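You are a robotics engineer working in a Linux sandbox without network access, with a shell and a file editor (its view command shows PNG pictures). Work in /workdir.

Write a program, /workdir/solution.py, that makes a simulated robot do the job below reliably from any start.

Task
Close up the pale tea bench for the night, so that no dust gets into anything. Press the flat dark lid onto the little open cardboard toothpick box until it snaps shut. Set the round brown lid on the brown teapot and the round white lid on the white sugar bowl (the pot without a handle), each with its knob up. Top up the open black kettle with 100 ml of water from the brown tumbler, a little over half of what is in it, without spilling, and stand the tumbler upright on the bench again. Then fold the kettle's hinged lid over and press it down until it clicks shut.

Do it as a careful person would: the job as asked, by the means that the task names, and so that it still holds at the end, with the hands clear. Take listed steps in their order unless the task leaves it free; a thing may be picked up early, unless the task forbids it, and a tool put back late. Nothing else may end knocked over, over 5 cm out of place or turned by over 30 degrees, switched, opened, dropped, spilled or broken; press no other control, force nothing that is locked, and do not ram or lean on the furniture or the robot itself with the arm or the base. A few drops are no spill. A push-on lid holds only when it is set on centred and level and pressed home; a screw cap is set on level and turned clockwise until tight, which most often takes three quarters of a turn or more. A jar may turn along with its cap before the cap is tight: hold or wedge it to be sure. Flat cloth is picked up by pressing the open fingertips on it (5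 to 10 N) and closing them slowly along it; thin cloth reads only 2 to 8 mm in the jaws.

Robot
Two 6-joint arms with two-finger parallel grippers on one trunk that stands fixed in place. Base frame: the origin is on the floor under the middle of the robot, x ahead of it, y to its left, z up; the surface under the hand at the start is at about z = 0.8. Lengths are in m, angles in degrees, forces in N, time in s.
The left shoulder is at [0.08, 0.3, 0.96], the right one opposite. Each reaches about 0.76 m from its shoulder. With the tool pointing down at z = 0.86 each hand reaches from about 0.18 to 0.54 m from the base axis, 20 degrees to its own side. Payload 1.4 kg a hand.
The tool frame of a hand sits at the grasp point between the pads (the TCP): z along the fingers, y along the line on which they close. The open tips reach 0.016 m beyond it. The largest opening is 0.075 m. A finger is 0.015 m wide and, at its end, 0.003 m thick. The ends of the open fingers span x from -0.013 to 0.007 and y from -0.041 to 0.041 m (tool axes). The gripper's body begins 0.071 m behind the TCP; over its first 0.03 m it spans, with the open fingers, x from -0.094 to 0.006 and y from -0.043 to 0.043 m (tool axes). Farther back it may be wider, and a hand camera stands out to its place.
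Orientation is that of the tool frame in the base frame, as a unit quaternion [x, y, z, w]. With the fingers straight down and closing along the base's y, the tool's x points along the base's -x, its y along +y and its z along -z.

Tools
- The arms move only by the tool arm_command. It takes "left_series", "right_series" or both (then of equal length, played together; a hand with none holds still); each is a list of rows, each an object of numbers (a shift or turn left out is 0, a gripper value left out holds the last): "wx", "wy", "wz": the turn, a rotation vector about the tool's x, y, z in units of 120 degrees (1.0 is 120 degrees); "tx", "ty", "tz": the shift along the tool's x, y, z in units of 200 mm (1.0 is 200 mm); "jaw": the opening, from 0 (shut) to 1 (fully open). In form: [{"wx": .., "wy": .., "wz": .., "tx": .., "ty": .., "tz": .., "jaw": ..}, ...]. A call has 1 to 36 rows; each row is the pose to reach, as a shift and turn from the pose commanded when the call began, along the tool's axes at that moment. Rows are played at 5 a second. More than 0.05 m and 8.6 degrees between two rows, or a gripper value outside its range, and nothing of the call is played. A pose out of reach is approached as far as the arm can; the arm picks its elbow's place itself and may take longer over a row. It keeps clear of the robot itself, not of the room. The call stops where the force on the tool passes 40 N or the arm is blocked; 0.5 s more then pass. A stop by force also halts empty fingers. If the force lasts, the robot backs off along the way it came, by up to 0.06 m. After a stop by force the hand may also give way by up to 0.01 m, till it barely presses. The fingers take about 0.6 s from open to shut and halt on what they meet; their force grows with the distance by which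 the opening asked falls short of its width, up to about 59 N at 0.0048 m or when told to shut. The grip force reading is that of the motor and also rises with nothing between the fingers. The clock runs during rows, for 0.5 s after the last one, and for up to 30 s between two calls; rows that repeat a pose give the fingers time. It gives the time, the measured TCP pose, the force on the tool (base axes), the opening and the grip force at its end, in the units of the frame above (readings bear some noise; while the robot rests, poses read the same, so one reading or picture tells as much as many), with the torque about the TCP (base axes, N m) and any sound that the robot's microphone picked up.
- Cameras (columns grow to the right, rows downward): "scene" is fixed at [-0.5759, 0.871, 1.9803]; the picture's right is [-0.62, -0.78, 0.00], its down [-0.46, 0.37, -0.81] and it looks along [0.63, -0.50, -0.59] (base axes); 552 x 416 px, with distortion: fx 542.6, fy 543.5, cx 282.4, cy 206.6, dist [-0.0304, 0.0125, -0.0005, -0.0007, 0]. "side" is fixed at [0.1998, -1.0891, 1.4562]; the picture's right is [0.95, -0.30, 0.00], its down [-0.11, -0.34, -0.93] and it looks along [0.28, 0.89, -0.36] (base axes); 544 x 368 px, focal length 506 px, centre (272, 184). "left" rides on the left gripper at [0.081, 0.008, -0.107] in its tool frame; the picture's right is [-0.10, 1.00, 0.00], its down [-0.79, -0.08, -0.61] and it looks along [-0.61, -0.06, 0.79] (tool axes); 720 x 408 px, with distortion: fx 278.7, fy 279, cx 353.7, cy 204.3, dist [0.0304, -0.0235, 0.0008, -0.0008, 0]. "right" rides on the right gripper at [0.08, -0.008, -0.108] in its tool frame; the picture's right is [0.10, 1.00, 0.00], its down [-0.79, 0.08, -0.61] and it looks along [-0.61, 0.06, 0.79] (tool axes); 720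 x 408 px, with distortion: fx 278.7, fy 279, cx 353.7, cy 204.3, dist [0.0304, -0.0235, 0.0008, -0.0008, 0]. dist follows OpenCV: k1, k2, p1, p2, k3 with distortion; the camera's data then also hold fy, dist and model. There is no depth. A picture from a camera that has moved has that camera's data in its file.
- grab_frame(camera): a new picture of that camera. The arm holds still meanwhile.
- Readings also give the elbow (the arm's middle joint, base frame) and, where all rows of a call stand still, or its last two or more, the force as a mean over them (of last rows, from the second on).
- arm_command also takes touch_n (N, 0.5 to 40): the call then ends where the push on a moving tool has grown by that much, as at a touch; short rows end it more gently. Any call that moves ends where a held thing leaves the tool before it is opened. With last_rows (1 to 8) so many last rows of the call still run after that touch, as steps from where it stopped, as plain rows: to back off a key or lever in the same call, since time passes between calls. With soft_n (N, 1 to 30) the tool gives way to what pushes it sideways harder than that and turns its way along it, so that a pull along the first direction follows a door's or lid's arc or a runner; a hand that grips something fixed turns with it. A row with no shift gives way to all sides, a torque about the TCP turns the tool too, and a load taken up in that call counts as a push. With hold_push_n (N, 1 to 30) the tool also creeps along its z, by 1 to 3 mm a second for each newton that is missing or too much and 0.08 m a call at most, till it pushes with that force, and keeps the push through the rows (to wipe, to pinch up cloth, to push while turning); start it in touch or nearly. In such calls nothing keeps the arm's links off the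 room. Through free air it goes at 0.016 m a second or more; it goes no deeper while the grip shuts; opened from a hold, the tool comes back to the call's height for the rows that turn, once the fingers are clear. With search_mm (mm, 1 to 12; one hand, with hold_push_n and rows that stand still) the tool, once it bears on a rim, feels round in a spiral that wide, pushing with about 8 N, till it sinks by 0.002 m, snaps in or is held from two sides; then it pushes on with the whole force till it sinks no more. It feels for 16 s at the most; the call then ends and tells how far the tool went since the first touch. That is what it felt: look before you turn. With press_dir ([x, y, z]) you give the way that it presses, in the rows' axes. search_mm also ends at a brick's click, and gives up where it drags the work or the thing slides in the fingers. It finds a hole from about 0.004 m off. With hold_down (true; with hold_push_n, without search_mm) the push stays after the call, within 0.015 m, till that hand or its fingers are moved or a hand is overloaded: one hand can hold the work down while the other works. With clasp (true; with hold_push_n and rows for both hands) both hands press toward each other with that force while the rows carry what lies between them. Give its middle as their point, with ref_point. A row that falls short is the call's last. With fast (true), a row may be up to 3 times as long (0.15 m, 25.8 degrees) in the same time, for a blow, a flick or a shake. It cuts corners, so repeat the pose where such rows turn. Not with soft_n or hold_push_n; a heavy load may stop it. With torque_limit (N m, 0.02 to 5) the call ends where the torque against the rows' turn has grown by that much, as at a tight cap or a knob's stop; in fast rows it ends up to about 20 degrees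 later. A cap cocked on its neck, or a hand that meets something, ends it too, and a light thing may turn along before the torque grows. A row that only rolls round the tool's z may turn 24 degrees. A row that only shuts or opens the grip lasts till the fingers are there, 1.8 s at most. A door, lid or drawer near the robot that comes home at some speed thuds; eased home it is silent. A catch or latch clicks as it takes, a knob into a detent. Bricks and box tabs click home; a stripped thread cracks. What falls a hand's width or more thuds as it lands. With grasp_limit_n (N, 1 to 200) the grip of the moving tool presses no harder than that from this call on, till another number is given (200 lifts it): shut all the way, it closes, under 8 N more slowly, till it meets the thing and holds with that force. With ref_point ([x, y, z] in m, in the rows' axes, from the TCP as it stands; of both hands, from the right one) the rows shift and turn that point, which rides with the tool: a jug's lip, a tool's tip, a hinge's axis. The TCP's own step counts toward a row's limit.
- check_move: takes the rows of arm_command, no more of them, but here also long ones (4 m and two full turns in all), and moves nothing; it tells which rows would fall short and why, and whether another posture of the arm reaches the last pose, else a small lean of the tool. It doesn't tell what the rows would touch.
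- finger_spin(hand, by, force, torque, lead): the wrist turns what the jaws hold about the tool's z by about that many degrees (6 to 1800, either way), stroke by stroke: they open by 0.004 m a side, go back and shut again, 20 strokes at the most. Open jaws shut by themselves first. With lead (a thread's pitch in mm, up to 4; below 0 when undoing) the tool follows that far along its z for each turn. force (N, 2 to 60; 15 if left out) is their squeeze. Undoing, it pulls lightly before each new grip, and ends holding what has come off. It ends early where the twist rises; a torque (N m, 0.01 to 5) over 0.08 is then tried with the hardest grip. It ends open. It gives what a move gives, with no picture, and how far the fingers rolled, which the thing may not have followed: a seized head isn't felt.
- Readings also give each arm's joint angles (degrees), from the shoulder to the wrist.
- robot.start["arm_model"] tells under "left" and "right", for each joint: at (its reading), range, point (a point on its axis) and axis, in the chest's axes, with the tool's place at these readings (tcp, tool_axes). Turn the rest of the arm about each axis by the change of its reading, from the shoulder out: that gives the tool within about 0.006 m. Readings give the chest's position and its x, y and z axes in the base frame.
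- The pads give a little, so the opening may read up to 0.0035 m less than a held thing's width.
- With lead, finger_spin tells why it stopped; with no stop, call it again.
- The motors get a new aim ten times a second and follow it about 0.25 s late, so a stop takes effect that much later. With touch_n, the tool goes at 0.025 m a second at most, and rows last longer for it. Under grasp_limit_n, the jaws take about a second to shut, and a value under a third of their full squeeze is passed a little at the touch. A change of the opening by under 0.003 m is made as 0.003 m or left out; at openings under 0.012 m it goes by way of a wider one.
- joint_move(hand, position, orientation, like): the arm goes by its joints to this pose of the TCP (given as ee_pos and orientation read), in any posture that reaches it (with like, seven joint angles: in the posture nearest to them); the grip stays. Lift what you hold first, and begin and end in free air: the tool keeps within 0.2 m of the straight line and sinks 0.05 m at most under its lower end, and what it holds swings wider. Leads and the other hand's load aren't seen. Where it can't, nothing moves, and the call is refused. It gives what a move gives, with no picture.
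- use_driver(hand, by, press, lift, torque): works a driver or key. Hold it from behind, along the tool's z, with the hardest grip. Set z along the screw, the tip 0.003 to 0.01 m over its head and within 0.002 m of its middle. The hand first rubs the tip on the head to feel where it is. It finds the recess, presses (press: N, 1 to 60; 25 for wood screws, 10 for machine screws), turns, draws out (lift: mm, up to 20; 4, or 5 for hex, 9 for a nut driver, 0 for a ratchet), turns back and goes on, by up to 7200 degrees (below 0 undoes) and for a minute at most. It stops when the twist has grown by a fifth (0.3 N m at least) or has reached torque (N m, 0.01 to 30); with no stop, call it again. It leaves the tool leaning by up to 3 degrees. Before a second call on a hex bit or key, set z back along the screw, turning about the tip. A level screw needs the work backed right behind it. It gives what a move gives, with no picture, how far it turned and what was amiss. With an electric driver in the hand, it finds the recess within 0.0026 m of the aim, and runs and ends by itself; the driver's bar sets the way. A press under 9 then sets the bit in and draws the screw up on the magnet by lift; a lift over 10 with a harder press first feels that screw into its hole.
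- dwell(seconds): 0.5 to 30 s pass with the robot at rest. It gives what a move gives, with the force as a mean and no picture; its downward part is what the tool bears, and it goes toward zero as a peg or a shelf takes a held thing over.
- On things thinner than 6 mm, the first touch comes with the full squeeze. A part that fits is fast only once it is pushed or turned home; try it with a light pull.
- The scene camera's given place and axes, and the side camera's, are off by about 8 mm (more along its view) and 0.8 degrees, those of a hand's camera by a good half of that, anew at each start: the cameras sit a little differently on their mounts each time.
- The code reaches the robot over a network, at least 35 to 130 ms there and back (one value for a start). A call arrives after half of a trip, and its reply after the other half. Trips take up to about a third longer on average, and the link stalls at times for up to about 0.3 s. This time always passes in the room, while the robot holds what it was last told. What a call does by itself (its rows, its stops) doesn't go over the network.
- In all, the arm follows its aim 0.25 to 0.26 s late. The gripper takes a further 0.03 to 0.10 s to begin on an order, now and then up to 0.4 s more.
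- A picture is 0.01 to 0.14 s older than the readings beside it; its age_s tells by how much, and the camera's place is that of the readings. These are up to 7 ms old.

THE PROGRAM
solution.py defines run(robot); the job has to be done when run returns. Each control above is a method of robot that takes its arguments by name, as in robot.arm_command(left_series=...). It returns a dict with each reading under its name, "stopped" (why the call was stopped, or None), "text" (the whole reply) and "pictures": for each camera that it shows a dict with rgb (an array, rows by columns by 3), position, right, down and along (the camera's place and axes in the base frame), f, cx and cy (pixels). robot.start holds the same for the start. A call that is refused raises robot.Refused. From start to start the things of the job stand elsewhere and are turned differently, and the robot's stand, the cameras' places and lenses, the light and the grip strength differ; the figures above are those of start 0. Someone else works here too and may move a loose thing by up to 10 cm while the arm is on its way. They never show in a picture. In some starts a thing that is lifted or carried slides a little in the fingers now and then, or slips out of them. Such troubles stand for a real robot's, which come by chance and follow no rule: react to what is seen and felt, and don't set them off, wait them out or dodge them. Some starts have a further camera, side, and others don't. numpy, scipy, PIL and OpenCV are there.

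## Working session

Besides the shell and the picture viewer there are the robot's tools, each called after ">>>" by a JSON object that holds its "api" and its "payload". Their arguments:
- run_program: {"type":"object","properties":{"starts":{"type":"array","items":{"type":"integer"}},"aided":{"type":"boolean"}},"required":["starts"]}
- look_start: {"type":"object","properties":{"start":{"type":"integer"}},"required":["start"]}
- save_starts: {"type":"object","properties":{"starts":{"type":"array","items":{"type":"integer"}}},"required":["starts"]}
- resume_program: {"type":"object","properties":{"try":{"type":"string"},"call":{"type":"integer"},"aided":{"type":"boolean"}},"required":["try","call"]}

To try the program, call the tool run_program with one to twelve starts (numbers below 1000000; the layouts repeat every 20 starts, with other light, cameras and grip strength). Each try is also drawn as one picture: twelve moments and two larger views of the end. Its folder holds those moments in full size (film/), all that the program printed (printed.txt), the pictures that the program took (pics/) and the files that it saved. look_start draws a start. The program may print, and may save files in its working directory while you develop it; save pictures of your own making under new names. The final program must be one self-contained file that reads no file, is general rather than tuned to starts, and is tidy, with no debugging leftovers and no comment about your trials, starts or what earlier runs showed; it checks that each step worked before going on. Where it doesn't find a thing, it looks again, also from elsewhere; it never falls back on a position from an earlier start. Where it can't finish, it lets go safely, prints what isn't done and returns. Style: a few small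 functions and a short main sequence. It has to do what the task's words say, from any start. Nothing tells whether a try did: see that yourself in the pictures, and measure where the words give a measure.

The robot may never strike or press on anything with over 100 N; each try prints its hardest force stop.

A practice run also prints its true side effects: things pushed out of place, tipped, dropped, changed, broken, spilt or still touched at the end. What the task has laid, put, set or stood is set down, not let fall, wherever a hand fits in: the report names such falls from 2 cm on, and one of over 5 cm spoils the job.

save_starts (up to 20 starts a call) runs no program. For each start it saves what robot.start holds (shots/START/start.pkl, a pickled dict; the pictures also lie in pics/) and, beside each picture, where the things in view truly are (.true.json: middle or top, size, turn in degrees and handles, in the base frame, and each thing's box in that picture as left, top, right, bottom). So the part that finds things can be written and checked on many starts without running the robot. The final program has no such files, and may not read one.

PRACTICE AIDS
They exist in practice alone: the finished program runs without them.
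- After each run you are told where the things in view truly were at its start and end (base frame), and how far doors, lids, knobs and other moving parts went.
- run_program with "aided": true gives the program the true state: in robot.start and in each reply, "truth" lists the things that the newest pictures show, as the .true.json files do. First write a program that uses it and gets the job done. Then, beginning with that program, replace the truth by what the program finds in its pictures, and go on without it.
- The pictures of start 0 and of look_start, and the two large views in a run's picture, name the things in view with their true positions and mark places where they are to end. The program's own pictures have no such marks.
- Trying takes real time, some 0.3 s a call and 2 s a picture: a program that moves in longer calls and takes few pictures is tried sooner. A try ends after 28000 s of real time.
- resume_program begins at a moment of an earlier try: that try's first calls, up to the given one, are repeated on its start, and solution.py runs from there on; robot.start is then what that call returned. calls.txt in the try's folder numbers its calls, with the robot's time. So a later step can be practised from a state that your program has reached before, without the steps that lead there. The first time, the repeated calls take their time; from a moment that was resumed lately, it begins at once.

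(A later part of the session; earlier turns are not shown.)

>>> {"api": "run_program", "payload": {"starts": [24,36,0,2,3,5,6,7], "aided": true}}

```text
start 24: the program crashed; ended at 267 s after 184 calls; force stops 0; side effects: pick box on the floor; pick box was pushed out of place; pick box/cap is still touched; picture: runs/055_start24/film.png
truly, at the start (base frame, m): empty toothpick box middle [0.449, 0.226, 0.81], turned -134.0 degrees; teapot lid middle [0.353, -0.185, 0.816], turned 88.0 degrees; brown teapot middle [0.526, -0.181, 0.847], turned 11.0 degrees; sugar bowl lid middle [0.39, -0.014, 0.818], turned -153.0 degrees; sugar bowl middle [0.53, 0.03, 0.832], turned 90.0 degrees; smoked tumbler middle [0.53, 0.38, 0.865], turned 90.0 degrees; kettle middle [0.59, 0.187, 0.914], turned -90.0 degrees; tea bench top [0.53, -0.05, 0.8], turned 90.0 degrees; kettle lid middle [0.591, 0.165, 1.072], turned to 82.0 degrees (shut 0.0, open 82.0); toothpick box lid middle [0.38, 0.28, 0.804], turned 90.0 degrees; blue teacup middle [0.45, -0.45, 0.836], turned -140.0 degrees; white guest towel middle [0.424, 0.44, 0.812], its own corners [[0.478, 0.378, 0.803], [0.481, 0.383, 0.809], [0.503, 0.397, 0.807], [0.479, 0.376, 0.819]], 29% lying open; kettle switch middle [0.493, 0.163, 0.838], turned to 0.0 degrees (shut 0.0, open 14.0); kettle base middle [0.59, 0.218, 0.811], turned -90.0 degrees; tea tray middle [0.49, -0.54, 0.825], turned 90.0 degrees; teaspoon middle [0.56, -0.55, 0.816], turned 95.0 degrees
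truly, at the end (base frame, m): empty toothpick box middle [0.285, -0.136, 0.01], turned 88.0 degrees; teapot lid middle [0.353, -0.185, 0.816], turned 88.0 degrees; brown teapot middle [0.526, -0.181, 0.847], turned 11.0 degrees; sugar bowl lid middle [0.39, -0.014, 0.818], turned -153.0 degrees; sugar bowl middle [0.53, 0.03, 0.832], turned 90.0 degrees; smoked tumbler middle [0.53, 0.38, 0.865], turned 90.0 degrees; kettle middle [0.592, 0.186, 0.914], turned -90.0 degrees; tea bench top [0.53, -0.05, 0.8], turned 90.0 degrees; kettle lid middle [0.593, 0.164, 1.072], turned to 81.8 degrees (shut 0.0, open 82.0); toothpick box lid middle [0.263, 0.3, 1.004], turned 90.0 degrees; white guest towel middle [0.424, 0.44, 0.812], its own corners [[0.478, 0.378, 0.803], [0.481, 0.383, 0.809], [0.503, 0.397, 0.807], [0.479, 0.376, 0.819]], 29% lying open; blue teacup middle [0.45, -0.45, 0.836], turned -140.0 degrees; kettle switch middle [0.496, 0.162, 0.838], turned to 0.0 degrees (shut 0.0, open 14.0); tea tray middle [0.49, -0.54, 0.825], turned 90.0 degrees; kettle base middle [0.59, 0.218, 0.811], turned -90.0 degrees; white teacup middle [0.44, -0.64, 0.836], turned -120.0 degrees
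truly, parts that move: kettle lid turns from 0 (shut) to 82 (open) degrees: 82 at the start, 81.8 to 82 on the way, 81.8 at the end; kettle switch turns from 0 (shut) to 14 (open) degrees: 0 at the start, 0 to 0 on the way, 0 at the end; towel warmer switch turns from -7 (shut) to 7 (open) degrees: -7 at the start, -7 to -7 on the way, -7 at the end
Traceback (most recent call last):
  File "solution.py", line 1373, in run
    try: _run(ROBOT)
         ~~~~^^^^^^^
  File "solution.py", line 1388, in _run
    seat=bring_over(arm,box,.013); zs=[]; b=np.array(TRUTH['empty toothpick box']['centre'])
  File "solution.py", line 1015, in bring_over
    survey(arm.scene, [base])
    ~~~~~~^^^^^^^^^^^^^^^^^^^
  File "solution.py", line 1346, in g
    try: r=f(*a,**k)
           ~^^^^^^^^
  File "solution.py", line 778, in survey
    raise Trouble("can't find the " + " or the ".join(missing))
<run_path>.Trouble: can't find the box

start 36: the program crashed; ended at 353 s after 259 calls; force stops 0; side effects: pick box tipped; pick box on the floor; pick box was pushed out of place; pick box/cap is still touched; picture: runs/055_start36/film.png
truly, at the start (base frame, m): empty toothpick box middle [0.441, 0.213, 0.81], turned -89.0 degrees; teapot lid middle [0.34, -0.209, 0.816], turned -66.0 degrees; brown teapot middle [0.544, -0.264, 0.847], turned -22.0 degrees; sugar bowl lid middle [0.412, -0.033, 0.818], turned -118.0 degrees; sugar bowl middle [0.56, -0.1, 0.832], turned 180.0 degrees; smoked tumbler middle [0.53, 0.33, 0.865], turned 90.0 degrees; kettle middle [0.59, 0.137, 0.914], turned -90.0 degrees; tea bench top [0.53, -0.1, 0.8], turned 90.0 degrees; kettle lid middle [0.591, 0.115, 1.072], turned to 82.0 degrees (shut 0.0, open 82.0); toothpick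 box lid middle [0.38, 0.23, 0.804], turned 90.0 degrees; white guest towel middle [0.424, 0.39, 0.812], its own corners [[0.478, 0.328, 0.803], [0.481, 0.333, 0.809], [0.503, 0.347, 0.807], [0.479, 0.326, 0.819]], 29% lying open; blue teacup middle [0.45, -0.5, 0.836], turned -140.0 degrees; kettle switch middle [0.493, 0.113, 0.838], turned to 0.0 degrees (shut 0.0, open 14.0); kettle base middle [0.59, 0.168, 0.811], turned -90.0 degrees; tea tray middle [0.49, -0.59, 0.825], turned 90.0 degrees; towel warmer switch middle [0.538, 0.59, 0.834], turned to -7.0 degrees (shut -7.0, open 7.0)
truly, at the end (base frame, m): empty toothpick box middle [0.353, 0.46, 0.017], turned 105.0 degrees; teapot lid middle [0.34, -0.209, 0.816], turned -66.0 degrees; brown teapot middle [0.544, -0.264, 0.847], turned -22.0 degrees; sugar bowl lid middle [0.412, -0.033, 0.818], turned -118.0 degrees; sugar bowl middle [0.56, -0.1, 0.832], turned 180.0 degrees; smoked tumbler middle [0.53, 0.33, 0.865], turned 90.0 degrees; kettle middle [0.59, 0.137, 0.914], turned -90.0 degrees; tea bench top [0.53, -0.1, 0.8], turned 90.0 degrees; kettle lid middle [0.591, 0.115, 1.072], turned to 82.0 degrees (shut 0.0, open 82.0); toothpick box lid middle [0.264, 0.298, 1.005], turned 90.0 degrees; white guest towel middle [0.424, 0.39, 0.812], its own corners [[0.478, 0.328, 0.803], [0.481, 0.333, 0.809], [0.503, 0.347, 0.807], [0.479, 0.326, 0.819]], 29% lying open; blue teacup middle [0.45, -0.5, 0.836], turned -140.0 degrees; kettle switch middle [0.493, 0.113, 0.838], turned to 0.0 degrees (shut 0.0, open 14.0); kettle base middle [0.59, 0.168, 0.811], turned -90.0 degrees; tea tray middle [0.49, -0.59, 0.825], turned 90.0 degrees; towel warmer switch middle [0.538, 0.59, 0.834], turned to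 -7.0 degrees (shut -7.0, open 7.0)
truly, parts that move: kettle lid turns from 0 (shut) to 82 (open) degrees: 82 at the start, 82 to 82 on the way, 82 at the end; kettle switch turns from 0 (shut) to 14 (open) degrees: 0 at the start, 0 to 0 on the way, 0 at the end; towel warmer switch turns from -7 (shut) to 7 (open) degrees: -7 at the start, -7 to -7 on the way, -7 at the end; teapot cupboard left door turns from 0 (shut) to 95 (open) degrees: 0 at the start, 0 to 0 on the way, 0 at the end; dial turns from 0 (shut) to 355 (open) degrees: 0 at the start, 0 to 0 on the way, 0 at the end
Traceback (most recent call last):
  File "solution.py", line 1373, in run
    try: _run(ROBOT)
         ~~~~^^^^^^^
  File "solution.py", line 1388, in _run
    seat=bring_over(arm,box,.013); zs=[]; b=np.array(TRUTH['empty toothpick box']['centre'])
  File "solution.py", line 1015, in bring_over
    survey(arm.scene, [base])
    ~~~~~~^^^^^^^^^^^^^^^^^^^
  File "solution.py", line 1346, in g
    try: r=f(*a,**k)
           ~^^^^^^^^
  File "solution.py", line 778, in survey
    raise Trouble("can't find the " + " or the ".join(missing))
<run_path>.Trouble: can't find the box

start 0: the program ran to its end; ended at 267 s after 218 calls; force stops 0; side effects: pick box was pushed out of place; pick box/cap is still touched; picture: runs/055_start0/film.png
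truly, at the start (base frame, m): empty toothpick box middle [0.433, 0.215, 0.81], turned -91.0 degrees; teapot lid middle [0.351, -0.04, 0.816], turned -91.0 degrees; brown teapot middle [0.592, -0.22, 0.847], turned -1.0 degrees; sugar bowl lid middle [0.344, 0.075, 0.818], turned -73.0 degrees; sugar bowl middle [0.651, -0.088, 0.832], turned 97.0 degrees; smoked tumbler middle [0.53, 0.33, 0.865], turned 90.0 degrees; kettle middle [0.59, 0.137, 0.914], turned -90.0 degrees; tea bench top [0.53, -0.1, 0.8], turned 90.0 degrees; kettle lid middle [0.591, 0.115, 1.072], turned to 82.0 degrees (shut 0.0, open 82.0); toothpick box lid middle [0.38, 0.23, 0.804], turned 90.0 degrees; white guest towel middle [0.424, 0.39, 0.812], its own corners [[0.478, 0.328, 0.803], [0.481, 0.333, 0.809], [0.503, 0.347, 0.807], [0.479, 0.326, 0.819]], 29% lying open; blue teacup middle [0.45, -0.5, 0.836], turned -140.0 degrees; kettle switch middle [0.493, 0.113, 0.838], turned to 0.0 degrees (shut 0.0, open 14.0); kettle base middle [0.59, 0.168, 0.811], turned -90.0 degrees; tea tray middle [0.49, -0.59, 0.825], turned 90.0 degrees; towel warmer switch middle [0.538, 0.59, 0.834], turned to -7.0 degrees (shut -7.0, open 7.0)
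truly, at the end (base frame, m): empty toothpick box middle [0.342, 0.18, 0.81], turned -93.0 degrees; teapot lid middle [0.351, -0.04, 0.816], turned -91.0 degrees; brown teapot middle [0.592, -0.22, 0.847], turned -1.0 degrees; sugar bowl lid middle [0.344, 0.075, 0.818], turned -73.0 degrees; sugar bowl middle [0.651, -0.088, 0.832], turned 97.0 degrees; smoked tumbler middle [0.53, 0.33, 0.865], turned 90.0 degrees; kettle middle [0.59, 0.137, 0.914], turned -90.0 degrees; tea bench top [0.53, -0.1, 0.8], turned 90.0 degrees; kettle lid middle [0.591, 0.115, 1.072], turned to 82.0 degrees (shut 0.0, open 82.0); toothpick box lid middle [0.343, 0.182, 0.833], turned 88.0 degrees; kettle switch middle [0.493, 0.113, 0.838], turned to 0.0 degrees (shut 0.0, open 14.0); white guest towel middle [0.424, 0.39, 0.812], its own corners [[0.478, 0.328, 0.803], [0.481, 0.333, 0.809], [0.503, 0.347, 0.807], [0.479, 0.326, 0.819]], 29% lying open; kettle base middle [0.59, 0.168, 0.811], turned -90.0 degrees; blue teacup middle [0.45, -0.5, 0.836], turned -140.0 degrees; teapot cupboard left door middle [0.349, 0.129, 0.424], turned to 0.0 degrees (shut 0.0, open 95.0); tea tray middle [0.49, -0.59, 0.825], turned 90.0 degrees
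truly, parts that move: kettle lid turns from 0 (shut) to 82 (open) degrees: 82 at the start, 82 to 82 on the way, 82 at the end; kettle switch turns from 0 (shut) to 14 (open) degrees: 0 at the start, 0 to 0 on the way, 0 at the end; towel warmer switch turns from -7 (shut) to 7 (open) degrees: -7 at the start, -7 to -7 on the way, -7 at the end; teapot cupboard left door turns from 0 (shut) to 95 (open) degrees: 0 at the start, 0 to 0 on the way, 0 at the end

start 2: the program crashed; ended at 318 s after 228 calls; force stops 0; side effects: pick box tipped; pick box on the floor; pick box was pushed out of place; pick box/cap is still touched; picture: runs/055_start2/film.png
truly, at the start (base frame, m): empty toothpick box middle [0.408, 0.073, 0.81], turned 57.0 degrees; teapot lid middle [0.414, -0.223, 0.816], turned -40.0 degrees; brown teapot middle [0.562, -0.295, 0.847], turned 108.0 degrees; sugar bowl lid middle [0.408, -0.049, 0.818], turned 41.0 degrees; sugar bowl middle [0.702, -0.103, 0.832], turned 149.0 degrees; smoked tumbler middle [0.58, 0.28, 0.865], turned 90.0 degrees; kettle middle [0.64, 0.087, 0.914], turned -90.0 degrees; tea bench top [0.58, -0.15, 0.8], turned 90.0 degrees; kettle lid middle [0.641, 0.065, 1.072], turned to 82.0 degrees (shut 0.0, open 82.0); white guest towel middle [0.474, 0.34, 0.812], its own corners [[0.528, 0.278, 0.803], [0.531, 0.283, 0.809], [0.553, 0.297, 0.807], [0.529, 0.276, 0.819]], 29% lying open; toothpick box lid middle [0.43, 0.18, 0.804], turned 90.0 degrees; blue teacup middle [0.5, -0.55, 0.836], turned -140.0 degrees; kettle switch middle [0.543, 0.063, 0.838], turned to 0.0 degrees (shut 0.0, open 14.0); towel warmer switch middle [0.588, 0.54, 0.834], turned to -7.0 degrees (shut -7.0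, open 7.0); kettle base middle [0.64, 0.118, 0.811], turned -90.0 degrees; tea tray middle [0.54, -0.64, 0.825], turned 90.0 degrees
truly, at the end (base frame, m): empty toothpick box middle [0.378, 0.17, 0.01], turned 43.0 degrees; teapot lid middle [0.414, -0.223, 0.816], turned -40.0 degrees; brown teapot middle [0.562, -0.295, 0.847], turned 108.0 degrees; sugar bowl lid middle [0.408, -0.049, 0.818], turned 41.0 degrees; sugar bowl middle [0.702, -0.103, 0.832], turned 149.0 degrees; smoked tumbler middle [0.58, 0.28, 0.865], turned 90.0 degrees; kettle middle [0.64, 0.087, 0.914], turned -90.0 degrees; tea bench top [0.58, -0.15, 0.8], turned 90.0 degrees; kettle lid middle [0.641, 0.065, 1.072], turned to 82.0 degrees (shut 0.0, open 82.0); toothpick box lid middle [0.262, 0.3, 1.005], turned 91.0 degrees; white guest towel middle [0.474, 0.34, 0.812], its own corners [[0.528, 0.278, 0.803], [0.531, 0.283, 0.809], [0.553, 0.297, 0.807], [0.529, 0.276, 0.819]], 29% lying open; blue teacup middle [0.5, -0.55, 0.836], turned -140.0 degrees; kettle switch middle [0.543, 0.063, 0.838], turned to 0.0 degrees (shut 0.0, open 14.0); towel warmer switch middle [0.588, 0.54, 0.834], turned to -7.0 degrees (shut -7.0, open 7.0)
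truly, parts that move: kettle lid turns from 0 (shut) to 82 (open) degrees: 82 at the start, 82 to 82 on the way, 82 at the end; kettle switch turns from 0 (shut) to 14 (open) degrees: 0 at the start, 0 to 0 on the way, 0 at the end; towel warmer switch turns from -7 (shut) to 7 (open) degrees: -7 at the start, -7 to -7 on the way, -7 at the end; teapot cupboard left door turns from 0 (shut) to 95 (open) degrees: 0 at the start, 0 to 0 on the way, 0 at the end; towel warmer door turns from 0 (shut) to 110 (open) degrees: 0 at the start, 0 to 0 on the way, 0 at the end
Traceback (most recent call last):
  File "solution.py", line 1373, in run
    try: _run(ROBOT)
         ~~~~^^^^^^^
  File "solution.py", line 1388, in _run
    seat=bring_over(arm,box,.013); zs=[]; b=np.array(TRUTH['empty toothpick box']['centre'])
  File "solution.py", line 1015, in bring_over
    survey(arm.scene, [base])
    ~~~~~~^^^^^^^^^^^^^^^^^^^
  File "solution.py", line 1346, in g
    try: r=f(*a,**k)
           ~^^^^^^^^
  File "solution.py", line 778, in survey
    raise Trouble("can't find the " + " or the ".join(missing))
<run_path>.Trouble: can't find the box

start 3: the program ran to its end; ended at 106 s after 73 calls; force stops 0; side effects: pick box/cap is still touched; picture: runs/055_start3/film.png
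truly, at the start (base frame, m): empty toothpick box middle [0.47, -0.017, 0.81], turned -122.0 degrees; teapot lid middle [0.482, -0.357, 0.816], turned -21.0 degrees; brown teapot middle [0.671, -0.33, 0.847], turned 21.0 degrees; sugar bowl lid middle [0.475, -0.146, 0.818], turned -66.0 degrees; sugar bowl middle [0.676, -0.146, 0.832], turned -154.0 degrees; smoked tumbler middle [0.63, 0.23, 0.865], turned 90.0 degrees; kettle middle [0.69, 0.037, 0.914], turned -90.0 degrees; tea bench top [0.63, -0.2, 0.8], turned 90.0 degrees; kettle lid middle [0.691, 0.015, 1.072], turned to 82.0 degrees (shut 0.0, open 82.0); white guest towel middle [0.524, 0.29, 0.812], its own corners [[0.578, 0.228, 0.803], [0.581, 0.233, 0.809], [0.603, 0.247, 0.807], [0.579, 0.226, 0.819]], 29% lying open; toothpick box lid middle [0.48, 0.13, 0.804], turned 90.0 degrees; blue teacup middle [0.55, -0.6, 0.836], turned -140.0 degrees; kettle switch middle [0.593, 0.013, 0.838], turned to 0.0 degrees (shut 0.0, open 14.0); kettle base middle [0.69, 0.068, 0.811], turned -90.0 degrees; towel chest top drawer middle [0.615, 0.56, 0.646], slid to 0.0 (shut 0.0, open 0.37); towel warmer door middle [0.637, 0.639, 0.999], turned to 0.0 degrees (shut 0.0, open 110.0)
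truly, at the end (base frame, m): empty toothpick box middle [0.452, -0.014, 0.812], turned -123.0 degrees; teapot lid middle [0.482, -0.357, 0.816], turned -21.0 degrees; brown teapot middle [0.671, -0.33, 0.847], turned 21.0 degrees; sugar bowl lid middle [0.475, -0.146, 0.818], turned -66.0 degrees; sugar bowl middle [0.676, -0.146, 0.832], turned -154.0 degrees; smoked tumbler middle [0.63, 0.23, 0.865], turned 90.0 degrees; kettle middle [0.69, 0.037, 0.914], turned -90.0 degrees; tea bench top [0.63, -0.2, 0.8], turned 90.0 degrees; kettle lid middle [0.691, 0.015, 1.072], turned to 82.0 degrees (shut 0.0, open 82.0); toothpick box lid middle [0.452, -0.015, 0.824], turned 58.0 degrees; kettle switch middle [0.593, 0.013, 0.838], turned to 0.0 degrees (shut 0.0, open 14.0); kettle base middle [0.69, 0.068, 0.811], turned -90.0 degrees; white guest towel middle [0.524, 0.29, 0.812], its own corners [[0.578, 0.228, 0.803], [0.581, 0.233, 0.809], [0.603, 0.247, 0.807], [0.579, 0.226, 0.819]], 29% lying open; teapot cupboard left door middle [0.449, 0.029, 0.424], turned to 0.0 degrees (shut 0.0, open 95.0)
truly, parts that move: kettle lid turns from 0 (shut) to 82 (open) degrees: 82 at the start, 82 to 82 on the way, 82 at the end; kettle switch turns from 0 (shut) to 14 (open) degrees: 0 at the start, 0 to 0 on the way, 0 at the end; towel chest top drawer slides from 0 (shut) to 370 (open) mm: 0 at the start, 0 to 0 on the way, 0 at the end; towel warmer door turns from 0 (shut) to 110 (open) degrees: 0 at the start, 0 to 0 on the way, 0 at the end; towel warmer switch turns from -7 (shut) to 7 (open) degrees: -7 at the start, -7 to -7 on the way, -7 at the end; teapot cupboard left door turns from 0 (shut) to 95 (open) degrees: 0 at the start, 0 to 0 on the way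, 0 at the end; dial turns from 0 (shut) to 355 (open) degrees: 0 at the start, 0 to 0 on the way, 0 at the end

start 5: the program crashed; ended at 189 s after 142 calls; force stops 0; side effects: pick box was pushed out of place; pick box/cap is still touched; picture: runs/055_start5/film.png
truly, at the start (base frame, m): empty toothpick box middle [0.421, 0.052, 0.81], turned 134.0 degrees; teapot lid middle [0.4, -0.205, 0.816], turned -101.0 degrees; brown teapot middle [0.587, -0.277, 0.847], turned -155.0 degrees; sugar bowl lid middle [0.416, -0.056, 0.818], turned -46.0 degrees; sugar bowl middle [0.58, -0.07, 0.832], turned 90.0 degrees; smoked tumbler middle [0.58, 0.28, 0.865], turned 90.0 degrees; kettle middle [0.64, 0.087, 0.914], turned -90.0 degrees; kettle lid middle [0.641, 0.065, 1.072], turned to 82.0 degrees (shut 0.0, open 82.0); white guest towel middle [0.474, 0.34, 0.812], its own corners [[0.528, 0.278, 0.803], [0.531, 0.283, 0.809], [0.553, 0.297, 0.807], [0.529, 0.276, 0.819]], 29% lying open; toothpick box lid middle [0.43, 0.18, 0.804], turned 90.0 degrees; blue teacup middle [0.5, -0.55, 0.836], turned -140.0 degrees; kettle switch middle [0.543, 0.063, 0.838], turned to 0.0 degrees (shut 0.0, open 14.0); towel warmer switch middle [0.588, 0.54, 0.834], turned to -7.0 degrees (shut -7.0, open 7.0); kettle base middle [0.64, 0.118, 0.811], turned -90.0 degrees; tea tray middle [0.54, -0.64, 0.825], turned 90.0 degrees; teaspoon middle [0.61, -0.65, 0.816], turned 95.0 degrees
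truly, at the end (base frame, m): empty toothpick box middle [0.474, 0.029, 0.81], turned 136.0 degrees; teapot lid middle [0.4, -0.205, 0.816], turned -101.0 degrees; brown teapot middle [0.587, -0.277, 0.847], turned -155.0 degrees; sugar bowl lid middle [0.416, -0.056, 0.818], turned -46.0 degrees; sugar bowl middle [0.58, -0.07, 0.832], turned 90.0 degrees; smoked tumbler middle [0.58, 0.28, 0.865], turned 90.0 degrees; kettle middle [0.64, 0.087, 0.914], turned -90.0 degrees; tea bench top [0.58, -0.15, 0.8], turned 90.0 degrees; kettle lid middle [0.641, 0.065, 1.072], turned to 82.0 degrees (shut 0.0, open 82.0); toothpick box lid middle [0.468, 0.026, 0.828], turned 137.0 degrees; kettle switch middle [0.543, 0.063, 0.838], turned to 0.0 degrees (shut 0.0, open 14.0); kettle base middle [0.64, 0.118, 0.811], turned -90.0 degrees; white guest towel middle [0.474, 0.34, 0.812], its own corners [[0.528, 0.278, 0.803], [0.531, 0.283, 0.809], [0.553, 0.297, 0.807], [0.529, 0.276, 0.819]], 29% lying open; blue teacup middle [0.5, -0.55, 0.836], turned -140.0 degrees; dial middle [0.82, -0.16, 0.848], turned to 0.0 degrees (shut 0.0, open 355.0); steeping timer middle [0.82, -0.16, 0.817], turned -90.0 degrees
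truly, parts that move: kettle lid turns from 0 (shut) to 82 (open) degrees: 82 at the start, 82 to 82 on the way, 82 at the end; kettle switch turns from 0 (shut) to 14 (open) degrees: 0 at the start, 0 to 0 on the way, 0 at the end; towel warmer switch turns from -7 (shut) to 7 (open) degrees: -7 at the start, -7 to -7 on the way, -7 at the end; dial turns from 0 (shut) to 355 (open) degrees: 0 at the start, 0 to 0 on the way, 0 at the end; teapot cupboard left door turns from 0 (shut) to 95 (open) degrees: 0 at the start, 0 to 0 on the way, 0 at the end
Traceback (most recent call last):
  File "solution.py", line 1373, in run
    try: _run(ROBOT)
         ~~~~^^^^^^^
  File "solution.py", line 1388, in _run
    seat=bring_over(arm,box,.013); zs=[]; b=np.array(TRUTH['empty toothpick box']['centre'])
  File "solution.py", line 1006, in bring_over
    seat = best_plan(seatings(arm, arm.thing, base, height, inv(arm.held), arm.width, least))
  File "solution.py", line 803, in best_plan
    raise Trouble("no way is within reach and clear of the other things")
<run_path>.Trouble: no way is within reach and clear of the other things

start 6: the program crashed; ended at 260 s after 164 calls; force stops 0; side effects: pick box on the floor; pick box was pushed out of place; pick box/cap is still touched; picture: runs/055_start6/film.png
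truly, at the start (base frame, m): empty toothpick box middle [0.464, 0.141, 0.81], turned 110.0 degrees; teapot lid middle [0.504, -0.13, 0.816], turned 112.0 degrees; brown teapot middle [0.653, -0.272, 0.847], turned -13.0 degrees; sugar bowl lid middle [0.46, 0.015, 0.818], turned 53.0 degrees; sugar bowl middle [0.7, -0.071, 0.832], turned -81.0 degrees; smoked tumbler middle [0.63, 0.33, 0.865], turned 90.0 degrees; kettle middle [0.69, 0.137, 0.914], turned -90.0 degrees; tea bench top [0.63, -0.1, 0.8], turned 90.0 degrees; kettle lid middle [0.691, 0.115, 1.072], turned to 82.0 degrees (shut 0.0, open 82.0); toothpick box lid middle [0.48, 0.23, 0.804], turned 90.0 degrees; white guest towel middle [0.524, 0.39, 0.812], its own corners [[0.578, 0.328, 0.803], [0.581, 0.333, 0.809], [0.603, 0.347, 0.807], [0.579, 0.326, 0.819]], 29% lying open; blue teacup middle [0.55, -0.5, 0.836], turned -140.0 degrees; kettle switch middle [0.593, 0.113, 0.838], turned to 0.0 degrees (shut 0.0, open 14.0); kettle base middle [0.69, 0.168, 0.811], turned -90.0 degrees; tea tray middle [0.59, -0.59, 0.825], turned 90.0 degrees; towel warmer switch middle [0.638, 0.59, 0.834], turned to -7.0 degrees (shut -7.0, open 7.0)
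truly, at the end (base frame, m): empty toothpick box middle [0.393, 0.336, 0.01], turned 169.0 degrees; teapot lid middle [0.504, -0.13, 0.816], turned 112.0 degrees; brown teapot middle [0.653, -0.272, 0.847], turned -13.0 degrees; sugar bowl lid middle [0.46, 0.015, 0.818], turned 53.0 degrees; sugar bowl middle [0.7, -0.071, 0.832], turned -81.0 degrees; smoked tumbler middle [0.63, 0.33, 0.865], turned 90.0 degrees; kettle middle [0.69, 0.137, 0.914], turned -90.0 degrees; tea bench top [0.63, -0.1, 0.8], turned 90.0 degrees; kettle lid middle [0.691, 0.115, 1.072], turned to 82.0 degrees (shut 0.0, open 82.0); toothpick box lid middle [0.265, 0.301, 1.001], turned -180.0 degrees; white guest towel middle [0.524, 0.39, 0.812], its own corners [[0.578, 0.328, 0.803], [0.581, 0.333, 0.809], [0.603, 0.347, 0.807], [0.579, 0.326, 0.819]], 29% lying open; blue teacup middle [0.55, -0.5, 0.836], turned -140.0 degrees; kettle switch middle [0.593, 0.113, 0.838], turned to 0.0 degrees (shut 0.0, open 14.0)
truly, parts that move: kettle lid turns from 0 (shut) to 82 (open) degrees: 82 at the start, 82 to 82 on the way, 82 at the end; kettle switch turns from 0 (shut) to 14 (open) degrees: 0 at the start, 0 to 0 on the way, 0 at the end; towel warmer switch turns from -7 (shut) to 7 (open) degrees: -7 at the start, -7 to -7 on the way, -7 at the end; teapot cupboard left door turns from 0 (shut) to 95 (open) degrees: 0 at the start, 0 to 0 on the way, 0 at the end
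Traceback (most recent call last):
  File "solution.py", line 1373, in run
    try: _run(ROBOT)
         ~~~~^^^^^^^
  File "solution.py", line 1388, in _run
    seat=bring_over(arm,box,.013); zs=[]; b=np.array(TRUTH['empty toothpick box']['centre'])
  File "solution.py", line 1015, in bring_over
    survey(arm.scene, [base])
    ~~~~~~^^^^^^^^^^^^^^^^^^^
  File "solution.py", line 1346, in g
    try: r=f(*a,**k)
           ~^^^^^^^^
  File "solution.py", line 778, in survey
    raise Trouble("can't find the " + " or the ".join(missing))
<run_path>.Trouble: can't find the box

start 7: the program crashed; ended at 326 s after 225 calls; force stops 0; side effects: pick box on the floor; pick box was pushed out of place; pick box/cap is still touched; picture: runs/055_start7/film.png
truly, at the start (base frame, m): empty toothpick box middle [0.355, 0.043, 0.81], turned -153.0 degrees; teapot lid middle [0.35, -0.208, 0.816], turned 177.0 degrees; brown teapot middle [0.536, -0.255, 0.847], turned -38.0 degrees; sugar bowl lid middle [0.341, -0.078, 0.818], turned 84.0 degrees; sugar bowl middle [0.53, -0.07, 0.832], turned 90.0 degrees; smoked tumbler middle [0.53, 0.28, 0.865], turned 90.0 degrees; kettle middle [0.59, 0.087, 0.914], turned -90.0 degrees; kettle lid middle [0.591, 0.065, 1.072], turned to 82.0 degrees (shut 0.0, open 82.0); white guest towel middle [0.424, 0.34, 0.812], its own corners [[0.478, 0.278, 0.803], [0.481, 0.283, 0.809], [0.503, 0.297, 0.807], [0.479, 0.276, 0.819]], 29% lying open; toothpick box lid middle [0.38, 0.18, 0.804], turned 90.0 degrees; blue teacup middle [0.45, -0.55, 0.836], turned -140.0 degrees; kettle switch middle [0.493, 0.063, 0.838], turned to 0.0 degrees (shut 0.0, open 14.0); kettle base middle [0.59, 0.118, 0.811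], turned -90.0 degrees; towel warmer switch middle [0.538, 0.54, 0.834], turned to -7.0 degrees (shut -7.0, open 7.0); tea tray middle [0.49, -0.64, 0.825], turned 90.0 degrees; tea strainer middle [0.76, -0.4, 0.824], turned 98.0 degrees
truly, at the end (base frame, m): empty toothpick box middle [0.309, -0.13, 0.01], turned 119.0 degrees; teapot lid middle [0.35, -0.208, 0.816], turned 177.0 degrees; brown teapot middle [0.536, -0.255, 0.847], turned -38.0 degrees; sugar bowl lid middle [0.341, -0.078, 0.818], turned 84.0 degrees; sugar bowl middle [0.53, -0.07, 0.832], turned 90.0 degrees; smoked tumbler middle [0.53, 0.28, 0.865], turned 90.0 degrees; kettle middle [0.59, 0.087, 0.914], turned -90.0 degrees; kettle lid middle [0.591, 0.065, 1.072], turned to 82.0 degrees (shut 0.0, open 82.0); toothpick box lid middle [0.263, 0.298, 1.005], turned 90.0 degrees; white guest towel middle [0.424, 0.34, 0.812], its own corners [[0.478, 0.278, 0.803], [0.481, 0.283, 0.809], [0.503, 0.297, 0.807], [0.479, 0.276, 0.819]], 29% lying open; blue teacup middle [0.45, -0.55, 0.836], turned -140.0 degrees; kettle switch middle [0.493, 0.063, 0.838], turned to 0.0 degrees (shut 0.0, open 14.0); kettle base middle [0.59, 0.118, 0.811], turned -90.0 degrees
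truly, parts that move: kettle lid turns from 0 (shut) to 82 (open) degrees: 82 at the start, 82 to 82 on the way, 82 at the end; kettle switch turns from 0 (shut) to 14 (open) degrees: 0 at the start, 0 to 0 on the way, 0 at the end; towel warmer switch turns from -7 (shut) to 7 (open) degrees: -7 at the start, -7 to -7 on the way, -7 at the end; dial turns from 0 (shut) to 355 (open) degrees: 0 at the start, 0 to 0 on the way, 0 at the end; teapot cupboard left door turns from 0 (shut) to 95 (open) degrees: 0 at the start, 0 to 0 on the way, 0 at the end; towel warmer door turns from 0 (shut) to 110 (open) degrees: 0 at the start, 0 to 0 on the way, 0 at the end
Traceback (most recent call last):
  File "solution.py", line 1373, in run
    try: _run(ROBOT)
         ~~~~^^^^^^^
  File "solution.py", line 1388, in _run
    seat=bring_over(arm,box,.013); zs=[]; b=np.array(TRUTH['empty toothpick box']['centre'])
  File "solution.py", line 1015, in bring_over
    survey(arm.scene, [base])
    ~~~~~~^^^^^^^^^^^^^^^^^^^
  File "solution.py", line 1346, in g
    try: r=f(*a,**k)
           ~^^^^^^^^
  File "solution.py", line 778, in survey
    raise Trouble("can't find the " + " or the ".join(missing))
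<run_path>.Trouble: can't find the box
```

```bash
cd /workdir; for d in runs/055_*; do echo $d; grep RES $d/notes.txt | cut -d' ' -f5-; done
```

```text
runs/055_start0
(6,) [ 1 -1] cost 0.1 [-0.2  1. ] h 6.1 [-1  5  7 -1  2] moved [ 6 -8] bias -1.5 slack [-5 -4 -4  2  2  1 -3 -8]
(7.5,) [ 1 -1] cost 0.3 [-0.2  1. ] h 5.9 [-2  5  7  1  2] moved [ 7 -6] bias -0.9 slack [ -3  -4  -5   0  -3  -6 -10 -15]
(6,) [ 1 -1] cost 1.1 [-0.2  1. ] h 5.6 [ 0  4  6 -1  1] moved [ 6 -6] bias -1.0 slack [ -4  -5  -3   0  -1  -2  -6 -10]
(7.5,) [ 1 -1] cost 1.8 [-0.3  1. ] h 6.2 [-3  8  7  0  1] moved [10 -7] bias -0.7 slack [ -2  -4  -6  -2  -4  -7 -12 -17]
(5,) [ 1 -1] cost 3.1 [-0.3  0.9] h 7.0 [-1  6  7 -2  2] moved [ 7 -6] bias -0.3 slack [ -4  -4  -2   1  -1  -2  -5 -11]
runs/055_start2
(6,) [-1 -1] cost 0.0 [0. 1.] h 6.0 [-1 -4  7 -1  1] moved [9 8] bias 0.5 slack [  4   1  -5   0  -2  -4  -7 -12]
(7.5,) [-1 -1] cost 0.0 [0. 1.] h 5.3 [-1 -4  6 -2  1] moved [10  7] bias -0.1 slack [  2  -5  -5  -4  -5  -8 -12 -16]
(6,) [-1 -1] cost 0.0 [0.1 1. ] h 6.1 [-2 -4  7 -2  1] moved [10  8] bias -0.1 slack [  2  -2  -1  -1  -2  -4  -7 -12]
(7.5,) [-1 -1] cost 0.0 [0. 1.] h 5.8 [-2 -5  7 -1  2] moved [10  7] bias -0.0 slack [  1  -6  -3  -2  -4  -7 -11 -15]
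runs/055_start24
(6,) [1 1] cost 2.0 [ 0.5 -0.8] h 5.7 [-2 -3  6 -2  1] moved [ 9 14] bias -0.8 slack [ -3   2   3  -2  -2   0  -7 -12]
(7.5,) [1 1] cost 1.8 [ 0.5 -0.9] h 5.3 [-4 -2  6 -1  1] moved [11 12] bias -0.8 slack [ -4  -5   0  -6  -7 -11 -14 -18]
(6,) [-1  1] cost 3.2 [-0.5 -0.9] h 4.9 [ 1 -1  6  1  1] moved [-10  11] bias -0.3 slack [ -1  -1  -3  -3  -4  -5  -8 -12]
runs/055_start3
(6,) [ 1 -1] cost 0.0 [-0.1  1. ] h 7.9 [0 4 7 1 2] moved [ 6 -7] bias 1.6 slack [  8   5  -5  -1  -4  -8 -13 -19]
hanging
runs/055_start36
(6,) [ 1 -1] cost 0.3 [-0.2  1. ] h 5.6 [0 5 7 0 1] moved [ 7 -8] bias -0.9 slack [-4 -5 -5  3  1  0 -3 -7]
(7.5,) [ 1 -1] cost 0.1 [-0.3  1. ] h 6.2 [-1  6  8  0  1] moved [ 7 -9] bias -1.3 slack [ -4  -5  -6   0  -2  -4  -8 -13]
(6,) [ 1 -1] cost 0.6 [-0.3  1. ] h 6.2 [-3  6  7 -1  1] moved [11 -9] bias -1.0 slack [-4 -4 -1  1  0 -1 -4 -9]
(7.5,) [ 1 -1] cost 0.9 [-0.3  0.9] h 5.1 [1 2 3 1 1] moved [ 6 -7] bias -0.9 slack [ -3  -5  -5  -2  -4  -7 -11 -14]
runs/055_start5
(6,) [1 1] cost 0.0 [-1.  -0.2] h 6.6 [ 4  4  7 -2  0] moved [-14 -10] bias 0.8 slack [ -2  -4  -6  -7  -8 -11 -14 -20]
(7.5,) [1 1] cost 0.0 [-1.  -0.2] h 6.0 [ 3  3  7 -3  0] moved [-12  -6] bias 0.9 slack [ -5  -6  -9 -12 -17 -17 -22 -27]
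(6,) [1 1] cost 0.0 [-1.  -0.2] h 6.5 [ 5  3  7 -2  1] moved [-17 -10] bias 0.6 slack [ -3  -5  -6  -7  -9 -11 -15 -20]
(7.5,) [ 1 -1] cost 0.7 [-1.   0.2] h 6.4 [ 2 -4  7  2  1] moved [-12   7] bias 0.0 slack [ -6  -8 -10  -8 -12 -17 -22 -27]
runs/055_start6
(6,) [-1  1] cost 0.1 [ 0.7 -0.7] h 5.4 [-2  3  6  0  1] moved [  9 -11] bias 0.6 slack [ -6   1   0  -7  -8 -13 -13 -17]
(7.5,) [-1  1] cost 0.2 [ 0.6 -0.8] h 3.8 [-2  2  5  0  3] moved [ 7 -8] bias 0.9 slack [ -4  -1  -4 -12 -14 -17 -21 -24]
runs/055_start7
(6,) [-1 -1] cost 0.0 [-0.4  0.9] h 5.9 [ 1  3  6 -1  1] moved [-10  -7] bias 0.3 slack [ -6  -6  -4  -1  -2  -4  -8 -12]
(7.5,) [-1 -1] cost 0.0 [-0.4  0.9] h 5.2 [ 1  5  6 -2  1] moved [-9 -6] bias 0.4 slack [ -7  -9  -8  -6  -8 -11 -14 -18]
(6,) [-1 -1] cost 0.0 [-0.4  0.9] h 0.1 [0 0 1 1 0] moved [-10  -9] bias -0.4 slack [-3 -2 -3  0  0 -2  0  1]
(7.5,) [-1 -1] cost 0.0 [-0.3  1. ] h 5.0 [-1  3  3 -1  1] moved [-8 -8] bias 0.3 slack [  3  -7  -8  -4  -6  -8 -11 -14]
```

```bash
cd /workdir; for s in 0 2 5 7; do echo s$s; grep -A9 -m1 "^[0-9]* t[0-9]* p[0-9]* (6" runs/055_start$s/notes.txt; grep "close_on" runs/055_start$s/notes.txt; done; grep close_on runs/047_start44/notes.txt | head -1
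```

```text
s0
98 t130 p27 (6,) [ 1 -1] 
 [[-11.2  12.8  16.    0.    7.    2.3  -1.3  -3.3   1.8   0.    0. ]
 [ -9.2   9.8   9.    0.    7.   -0.7  -1.7  -4.5   2.4   0.    0. ]
 [ -4.1   7.9   6.    0.    7.   -0.1  -1.1  -4.4   2.1   0.    0. ]
 [ -4.1   7.9   6.    0.    6.   -0.5  -1.5  -3.7   1.6   2.    0. ]
 [ -3.    6.    6.   -1.    7.    0.9  -0.1   2.4  -1.    6.   -4. ]
 [ -3.    6.    6.   -1.    7.    0.5  -0.5   2.2   0.8   5.   -8. ]
 [ -3.    6.    6.   -1.    5.    1.5  -0.4   0.6   0.7   6.   -8. ]
 [ -2.    6.    6.   -1.    2.    3.2  -0.2  -2.8   1.2   6.   -8. ]
 [ -1.    5.    7.   -1.    2.    4.9  -0.9  -7.9   4.2   6.   -8. ]]
44 t73 p10 close_on left box lid w61.8 lean27 [-1.9  0.3 -1.   0.   0.5 -0.2]
s2
75 t107 p17 (6,) [-1 -1] 
 [[ -9.6 -11.   12.    0.    8.   -0.2   0.3   4.3  -0.5   0.    0. ]
 [ -7.   -9.3   8.    0.    7.    0.2   0.2   4.1  -0.4   0.    0. ]
 [ -5.9  -7.4   6.    0.    7.    1.9   0.9   0.9  -0.9   0.8   0.5]
 [ -4.5  -7.7   6.    0.    6.    0.8  -0.2  -5.4   0.9   2.2   0.3]
 [ -3.1  -8.    6.    0.    7.    1.4   0.3   0.2   1.1   5.3   1. ]
 [ -1.3  -5.5   7.    0.    6.    1.9  -0.1  -1.6   0.6   6.8   4.2]
 [ -1.3  -5.5   6.   -1.    5.    2.2   0.2  -3.7   1.5   8.    6.1]
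 [ -1.   -4.1   6.   -1.    3.    4.    0.5  -7.4   2.3   8.8   6.7]
 [ -1.   -4.1   7.   -1.    1.    5.   -1.  -12.1   4.8   9.1   8.1]]
45 t74 p10 close_on left box lid w61.7 lean15 [ 1.2  0.4 -1.1 -0.1 -0.4  0.4]
s5
71 t107 p16 (6,) [1 1] 
 [[  9.   10.8  11.   -1.    8.   -0.5   1.   -2.3   0.3   0.    0. ]
 [  6.8   8.7   7.    0.    7.   -0.6   0.3  -1.7  -0.1   0.    0. ]
 [  6.1   8.    6.    0.    8.    2.1   1.1  -4.    0.9  -2.8  -1.5]
 [  5.4   7.3   6.    0.    8.    1.5   0.5  -5.5   2.6  -8.4  -1.7]
 [  5.4   7.3   6.    0.    7.    1.3   0.3  -6.8   3.2  -9.1  -2.4]
 [  4.9   4.9   6.   -2.    8.    1.4   0.4  -8.4   2.8 -10.6  -6.4]
 [  4.2   5.7   6.   -2.    6.    2.3   0.3 -10.8   3.  -11.3  -8.5]
 [  4.2   4.2   6.   -2.    3.    3.7   0.2 -14.5   5.3 -12.7  -8.5]
 [  3.5   3.5   7.   -2.    0.    5.6  -0.4 -20.2   5.6 -14.1  -9.9]]
41 t72 p10 close_on left box lid w36.9 lean15 [-0.7  0.5 -1.2  0.1  0.2  0.1]
s7
73 t104 p16 (6,) [-1 -1] 
 [[  9.    8.9  11.    0.    8.   -1.5  -0.   -4.    2.1   0.    0. ]
 [  6.8   8.9   9.    0.    8.    1.4   0.4  -5.9   2.4   0.    0. ]
 [  4.1   8.    5.    0.    7.    0.6   0.5  -6.4   4.   -0.5  -0.9]
 [  3.6   7.1   6.   -1.    7.    1.3   0.2  -4.4   0.6  -6.7  -2.2]
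 [  3.6   7.1   6.   -1.    7.    1.4   0.4  -1.    1.6  -6.7  -2.2]
 [  2.8   5.3   6.   -1.    7.    1.7   0.7  -2.4   2.   -8.2  -4.7]
 [  2.3   4.4   6.   -1.    5.    2.2   0.1  -4.5   1.8  -9.1  -6.5]
 [  1.9   3.5   6.   -1.    3.    3.6   0.1  -7.7   3.8  -9.1  -6.5]
 [  0.5   3.1   6.   -1.    1.    4.8  -0.1 -12.1   5.4  -9.6  -7.4]]
43 t70 p10 close_on left box lid w61.8 lean15 [ 0.2  1.1  0.2  0.  -0.4 -0.2]
47 t75 p12 close_on left box lid w61.6 lean28 [-1.1  0.2 -0.6  0.2  0.1  0.4]
```

```bash
cd /workdir/src; cat t58.py; export OMP_NUM_THREADS=1; ls ../runs | tail -60 | tr '\n' ' '; python3 t58.py 36 37 43 47 2>&1 | head -60
```

```text
"hook_on: true z per stop vs plan, slack, result"
from dv import *
plan=[(hooking(np.array([1,1]),*st)@shift(z=.004))[2,3]*1000+3 for st in HOOK]; print(np.array(plan))
for run in sys.argv[1:]:
  for s in runstarts(run):
    try: N=[l.split() for l in open(folder(run,s)[0]+'/notes.txt')]
    except: continue
    H={int(l[0]):(l[4],' '.join(N[i+1][3:5]),int(N[i+1][0])-int(l[0])-1) for i,l in enumerate(N) if len(l)>4 and l[3]=='hook_on' and i+1<len(N)}
    if not H: continue
    T={}; L=load(run,s); R_={}
    for n,a,kw,q in moves(L):
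        for t in q.get('truth',[]) or []: T[t['name']]=t
        if NAMES['box'] not in T or NAMES['box lid'] not in T: continue
        l,b=T[NAMES['box lid']],T[NAMES['box']]; R=spin(-Z*np.radians(b['yaw']))
        R_[n]=np.r_[R@(np.array(l['centre'])-b['centre'])*1000,a.slack*1000,a.reading[2,3]*1000,l['tilt'],b['tilt']]
        if n>max(H)+8: break
    for n in H:
        M=np.array([R_[k] for k in range(n-4,n+1)]); k=H[n][2] if 'press' in H[n][1] else 0
        print(run,s,H[n],'dz',(M[:,2]-plan[-5:]).round().astype(int),'slack',M[:,3].round().astype(int),'end',M[-1,[0,1,5,6]],'sink',np.array([R_[n+j+1][4]-R_[n][4] for j in range(k) if n+j+1 in R_]))
032_start8 033_start11 034_start11 035_start11 035_start12 035_start16 035_start17 036_start0 036_start12 036_start17 036_start18 036_start19 036_start2 037_start23 037_start24 037_start25 037_start26 037_start27 037_start28 037_start29 037_start30 038_start24 039_start24 040_start24 041_start24 042_start24 043_start31 043_start32 043_start33 043_start34 043_start35 043_start36 043_start37 043_start38 044_start36 045_start24 046_start31 047_start31 047_start36 047_start39 047_start40 047_start42 047_start43 047_start44 047_start45 048_start44 049_start44 050_start44 051_start44 052_start44 053_start44 054_start44 055_start0 055_start2 055_start24 055_start3 055_start36 055_start5 055_start6 055_start7 [41.8 33.8 27.8 23.3 19.3 17.8 13.9  8.5]
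36 0 ('2.5', 'press True', 2) dz [1 1 0 0 0] slack [4 4 4 5 3] end [0. 0. 0. 0.] sink [-2.9 -5.1]
36 2 ('1.9', 'press True', 2) dz [ 0  1 -1  0  0] slack [6 5 5 4 4] end [0.8 0.5 1.  0. ] sink [-2.3 -3.4]
36 12 ('2.4', 'press True', 2) dz [ 0  0 -2  0  0] slack [-3 -3 -2  2  1] end [0. 0. 0. 0.] sink [-1.8 -2.8]
36 17 ('2.4', 'press True', 2) dz [ 0 -1 -1 -1 -1] slack [-4 -4 -3 -2 -3] end [0. 0. 1. 0.] sink [-1.8 -2.9]
36 18 ('1.6', 'press True', 2) dz [0 2 0 1 0] slack [ 1 -5 -1 -2 -2] end [-1.   0.1  0.   0. ] sink [-1.8 -3.3]
36 19 ('2.2', 'press True', 2) dz [1 2 0 0 0] slack [-5 -6 -6 -2 -3] end [0. 0. 0. 0.] sink [-2.1 -3.4]
37 23 ('2.5', 'press True', 2) dz [-1  0 -1  0 -1] slack [-1 -1 -1 -4 -4] end [0. 0. 0. 0.] sink [-1.1 -2.8]
37 24 ('5.6', 'confirm box', 5) dz [ 1  2 -1  4  5] slack [-3 -4  4  2 -7] end [0.  1.4 1.  1. ] sink []
37 24 ('6.1', 'confirm box', 5) dz [ 1  0 -1  3  5] slack [-5 -4  4  6 -7] end [-0.   2.8  1.   1. ] sink []
37 24 ('1.8', 'press True', 2) dz [2 1 1 0 0] slack [-5 -4 -2  1 -2] end [0. 0. 0. 0.] sink [-2.2 -3.5]
37 25 ('2.3', 'press True', 2) dz [ 1 -1 -1  1  0] slack [-2 -1 -1 -2 -3] end [0. 0. 0. 0.] sink [-2.3 -3.7]
37 26 ('4.3', 'confirm box', 6) dz [-4 -1 -2 -2  2] slack [ 1  2  3  5 -3] end [0. 0. 0. 0.] sink []
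37 26 ('2.6', 'press True', 2) dz [-2  2 -3  1  1] slack [-1 -6  2 -2 -3] end [0. 0. 1. 0.] sink [-2.3 -4.1]
37 27 ('2.2', 'press True', 2) dz [-2  0 -1 -2  0] slack [ 5  3 -3  5  4] end [-0.5 -0.9  1.   0. ] sink [-1.7 -2.9]
37 28 ('2.5', 'press True', 1) dz [ 0  1 -1  0  1] slack [-3 -4 -3  0 -2] end [-0.8 -0.6  0.   0. ] sink [-3.7]
37 29 ('0.8', 'press True', 2) dz [-1  1  0 -1 -1] slack [-2 -2 -3 -2  3] end [ 0.9 -0.4  1.   0. ] sink [-1.2 -2.7]
37 30 ('1.9', 'press True', 2) dz [ 1  0  1  0 -1] slack [-3 -3 -4 -5 -5] end [0. 0. 1. 0.] sink [-1.6 -3.4]
43 31 ('12.1', 'confirm box', 6) dz [-3 -3 -2  0  8] slack [ 5  6  4  1 -9] end [ 0.9 -0.5 14.   1. ] sink []
43 31 ('12.6', 'confirm box', 7) dz [-3 -2 -2 -1  7] slack [ -2  -5  -5  -1 -11] end [ 3.5 -2.2 14.   3. ] sink []
43 31 ('12.3', 'confirm box', 5) dz [-2 -2 -2 -1  7] slack [ -5  -6  -6  -2 -12] end [ 4.1 -3.4 14.   2. ] sink []
43 31 ('6.1', 'confirm box', 5) dz [-4 -1 -1  0  2] slack [-5 -6 -7 -1 -5] end [ 5.7 -1.8 13.   1. ] sink []
43 32 ('2.4', 'press True', 2) dz [-2 -1 -2  0 -1] slack [-2 -2 -2  1  0] end [0. 0. 1. 1.] sink [-1.5 -2.1]
43 33 ('3.0', 'press True', 2) dz [-2  1  1 -1  1] slack [-3  1  3 -2 -2] end [0. 0. 0. 0.] sink [-3.2 -4.6]
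43 34 ('1.5', 'press True', 2) dz [ 0  0 -1  1  0] slack [ 0  0 -1 -2 -2] end [0. 0. 0. 0.] sink [-1.4 -2.8]
43 35 ('2.3', 'press True', 2) dz [ 0  0 -1 -1  0] slack [-5 -4 -3  4  3] end [0. 0. 0. 0.] sink [-2.1 -3.4]
43 36 ('4.0', 'confirm box', 7) dz [0 2 0 3 3] slack [-4 -5 -4 -3 -6] end [0. 1. 1. 0.] sink []
43 37 ('1.6', 'press True', 2) dz [-1  3 -2  1  0] slack [-3 -6 -5 -3 -3] end [0. 0. 2. 1.] sink [-1.5 -3.1]
43 38 ('2.6', 'press True', 2) dz [-1  2  0  0  1] slack [ 1 -5 -5 -2 -3] end [0. 0. 0. 0.] sink [-2.3 -4. ]
47 31 ('1.5', 'press True', 2) dz [ 1  0 -1  1 -1] slack [-1 -1 -1 -3 -2] end [ 0.8 -0.5  0.   0. ] sink [-0.7 -2.1]
47 36 ('1.9', 'press True', 2) dz [1 0 0 1 1] slack [-6 -5 -4 -1 -2] end [-1.  0.  1.  0.] sink [-2.4 -4.1]
47 39 ('2.4', 'press True', 2) dz [1 0 0 3 0] slack [-4 -3 -1 -1 -2] end [0. 0. 1. 0.] sink [-2.2 -3.9]
47 40 ('1.6', 'press True', 1) dz [1 3 1 0 0] slack [8 4 4 4 4] end [0. 0. 0. 0.] sink [-3.4]
47 42 ('1.5', 'press True', 2) dz [ 0 -1  0  0 -1] slack [6 6 5 5 5] end [0. 0. 1. 0.] sink [-1.7 -3.1]
47 43 ('2.6', 'press True', 1) dz [-1 -4  0 -1 -1] slack [-5  0 -1 -3 -4] end [0. 0. 1. 0.] sink [-2.6]
47 44 ('5.2', 'confirm box', 10) dz [2 2 2 4 5] slack [-5 -5  0  2 -7] end [-1.3  4.3  1.   1. ] sink []
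47 44 ('5.0', 'press False', 6) dz [0 3 0 4 5] slack [-4 -4  2  3 -7] end [-0.6  3.6  1.   1. ] sink [-0.8 -1.2 -2.1 -4.9 -7.1 -8.2]
47 45 ('2.5', 'press True', 2) dz [0 1 0 0 0] slack [-1 -1 -3 -3 -4] end [0. 0. 0. 0.] sink [-2.4 -4.1]
```

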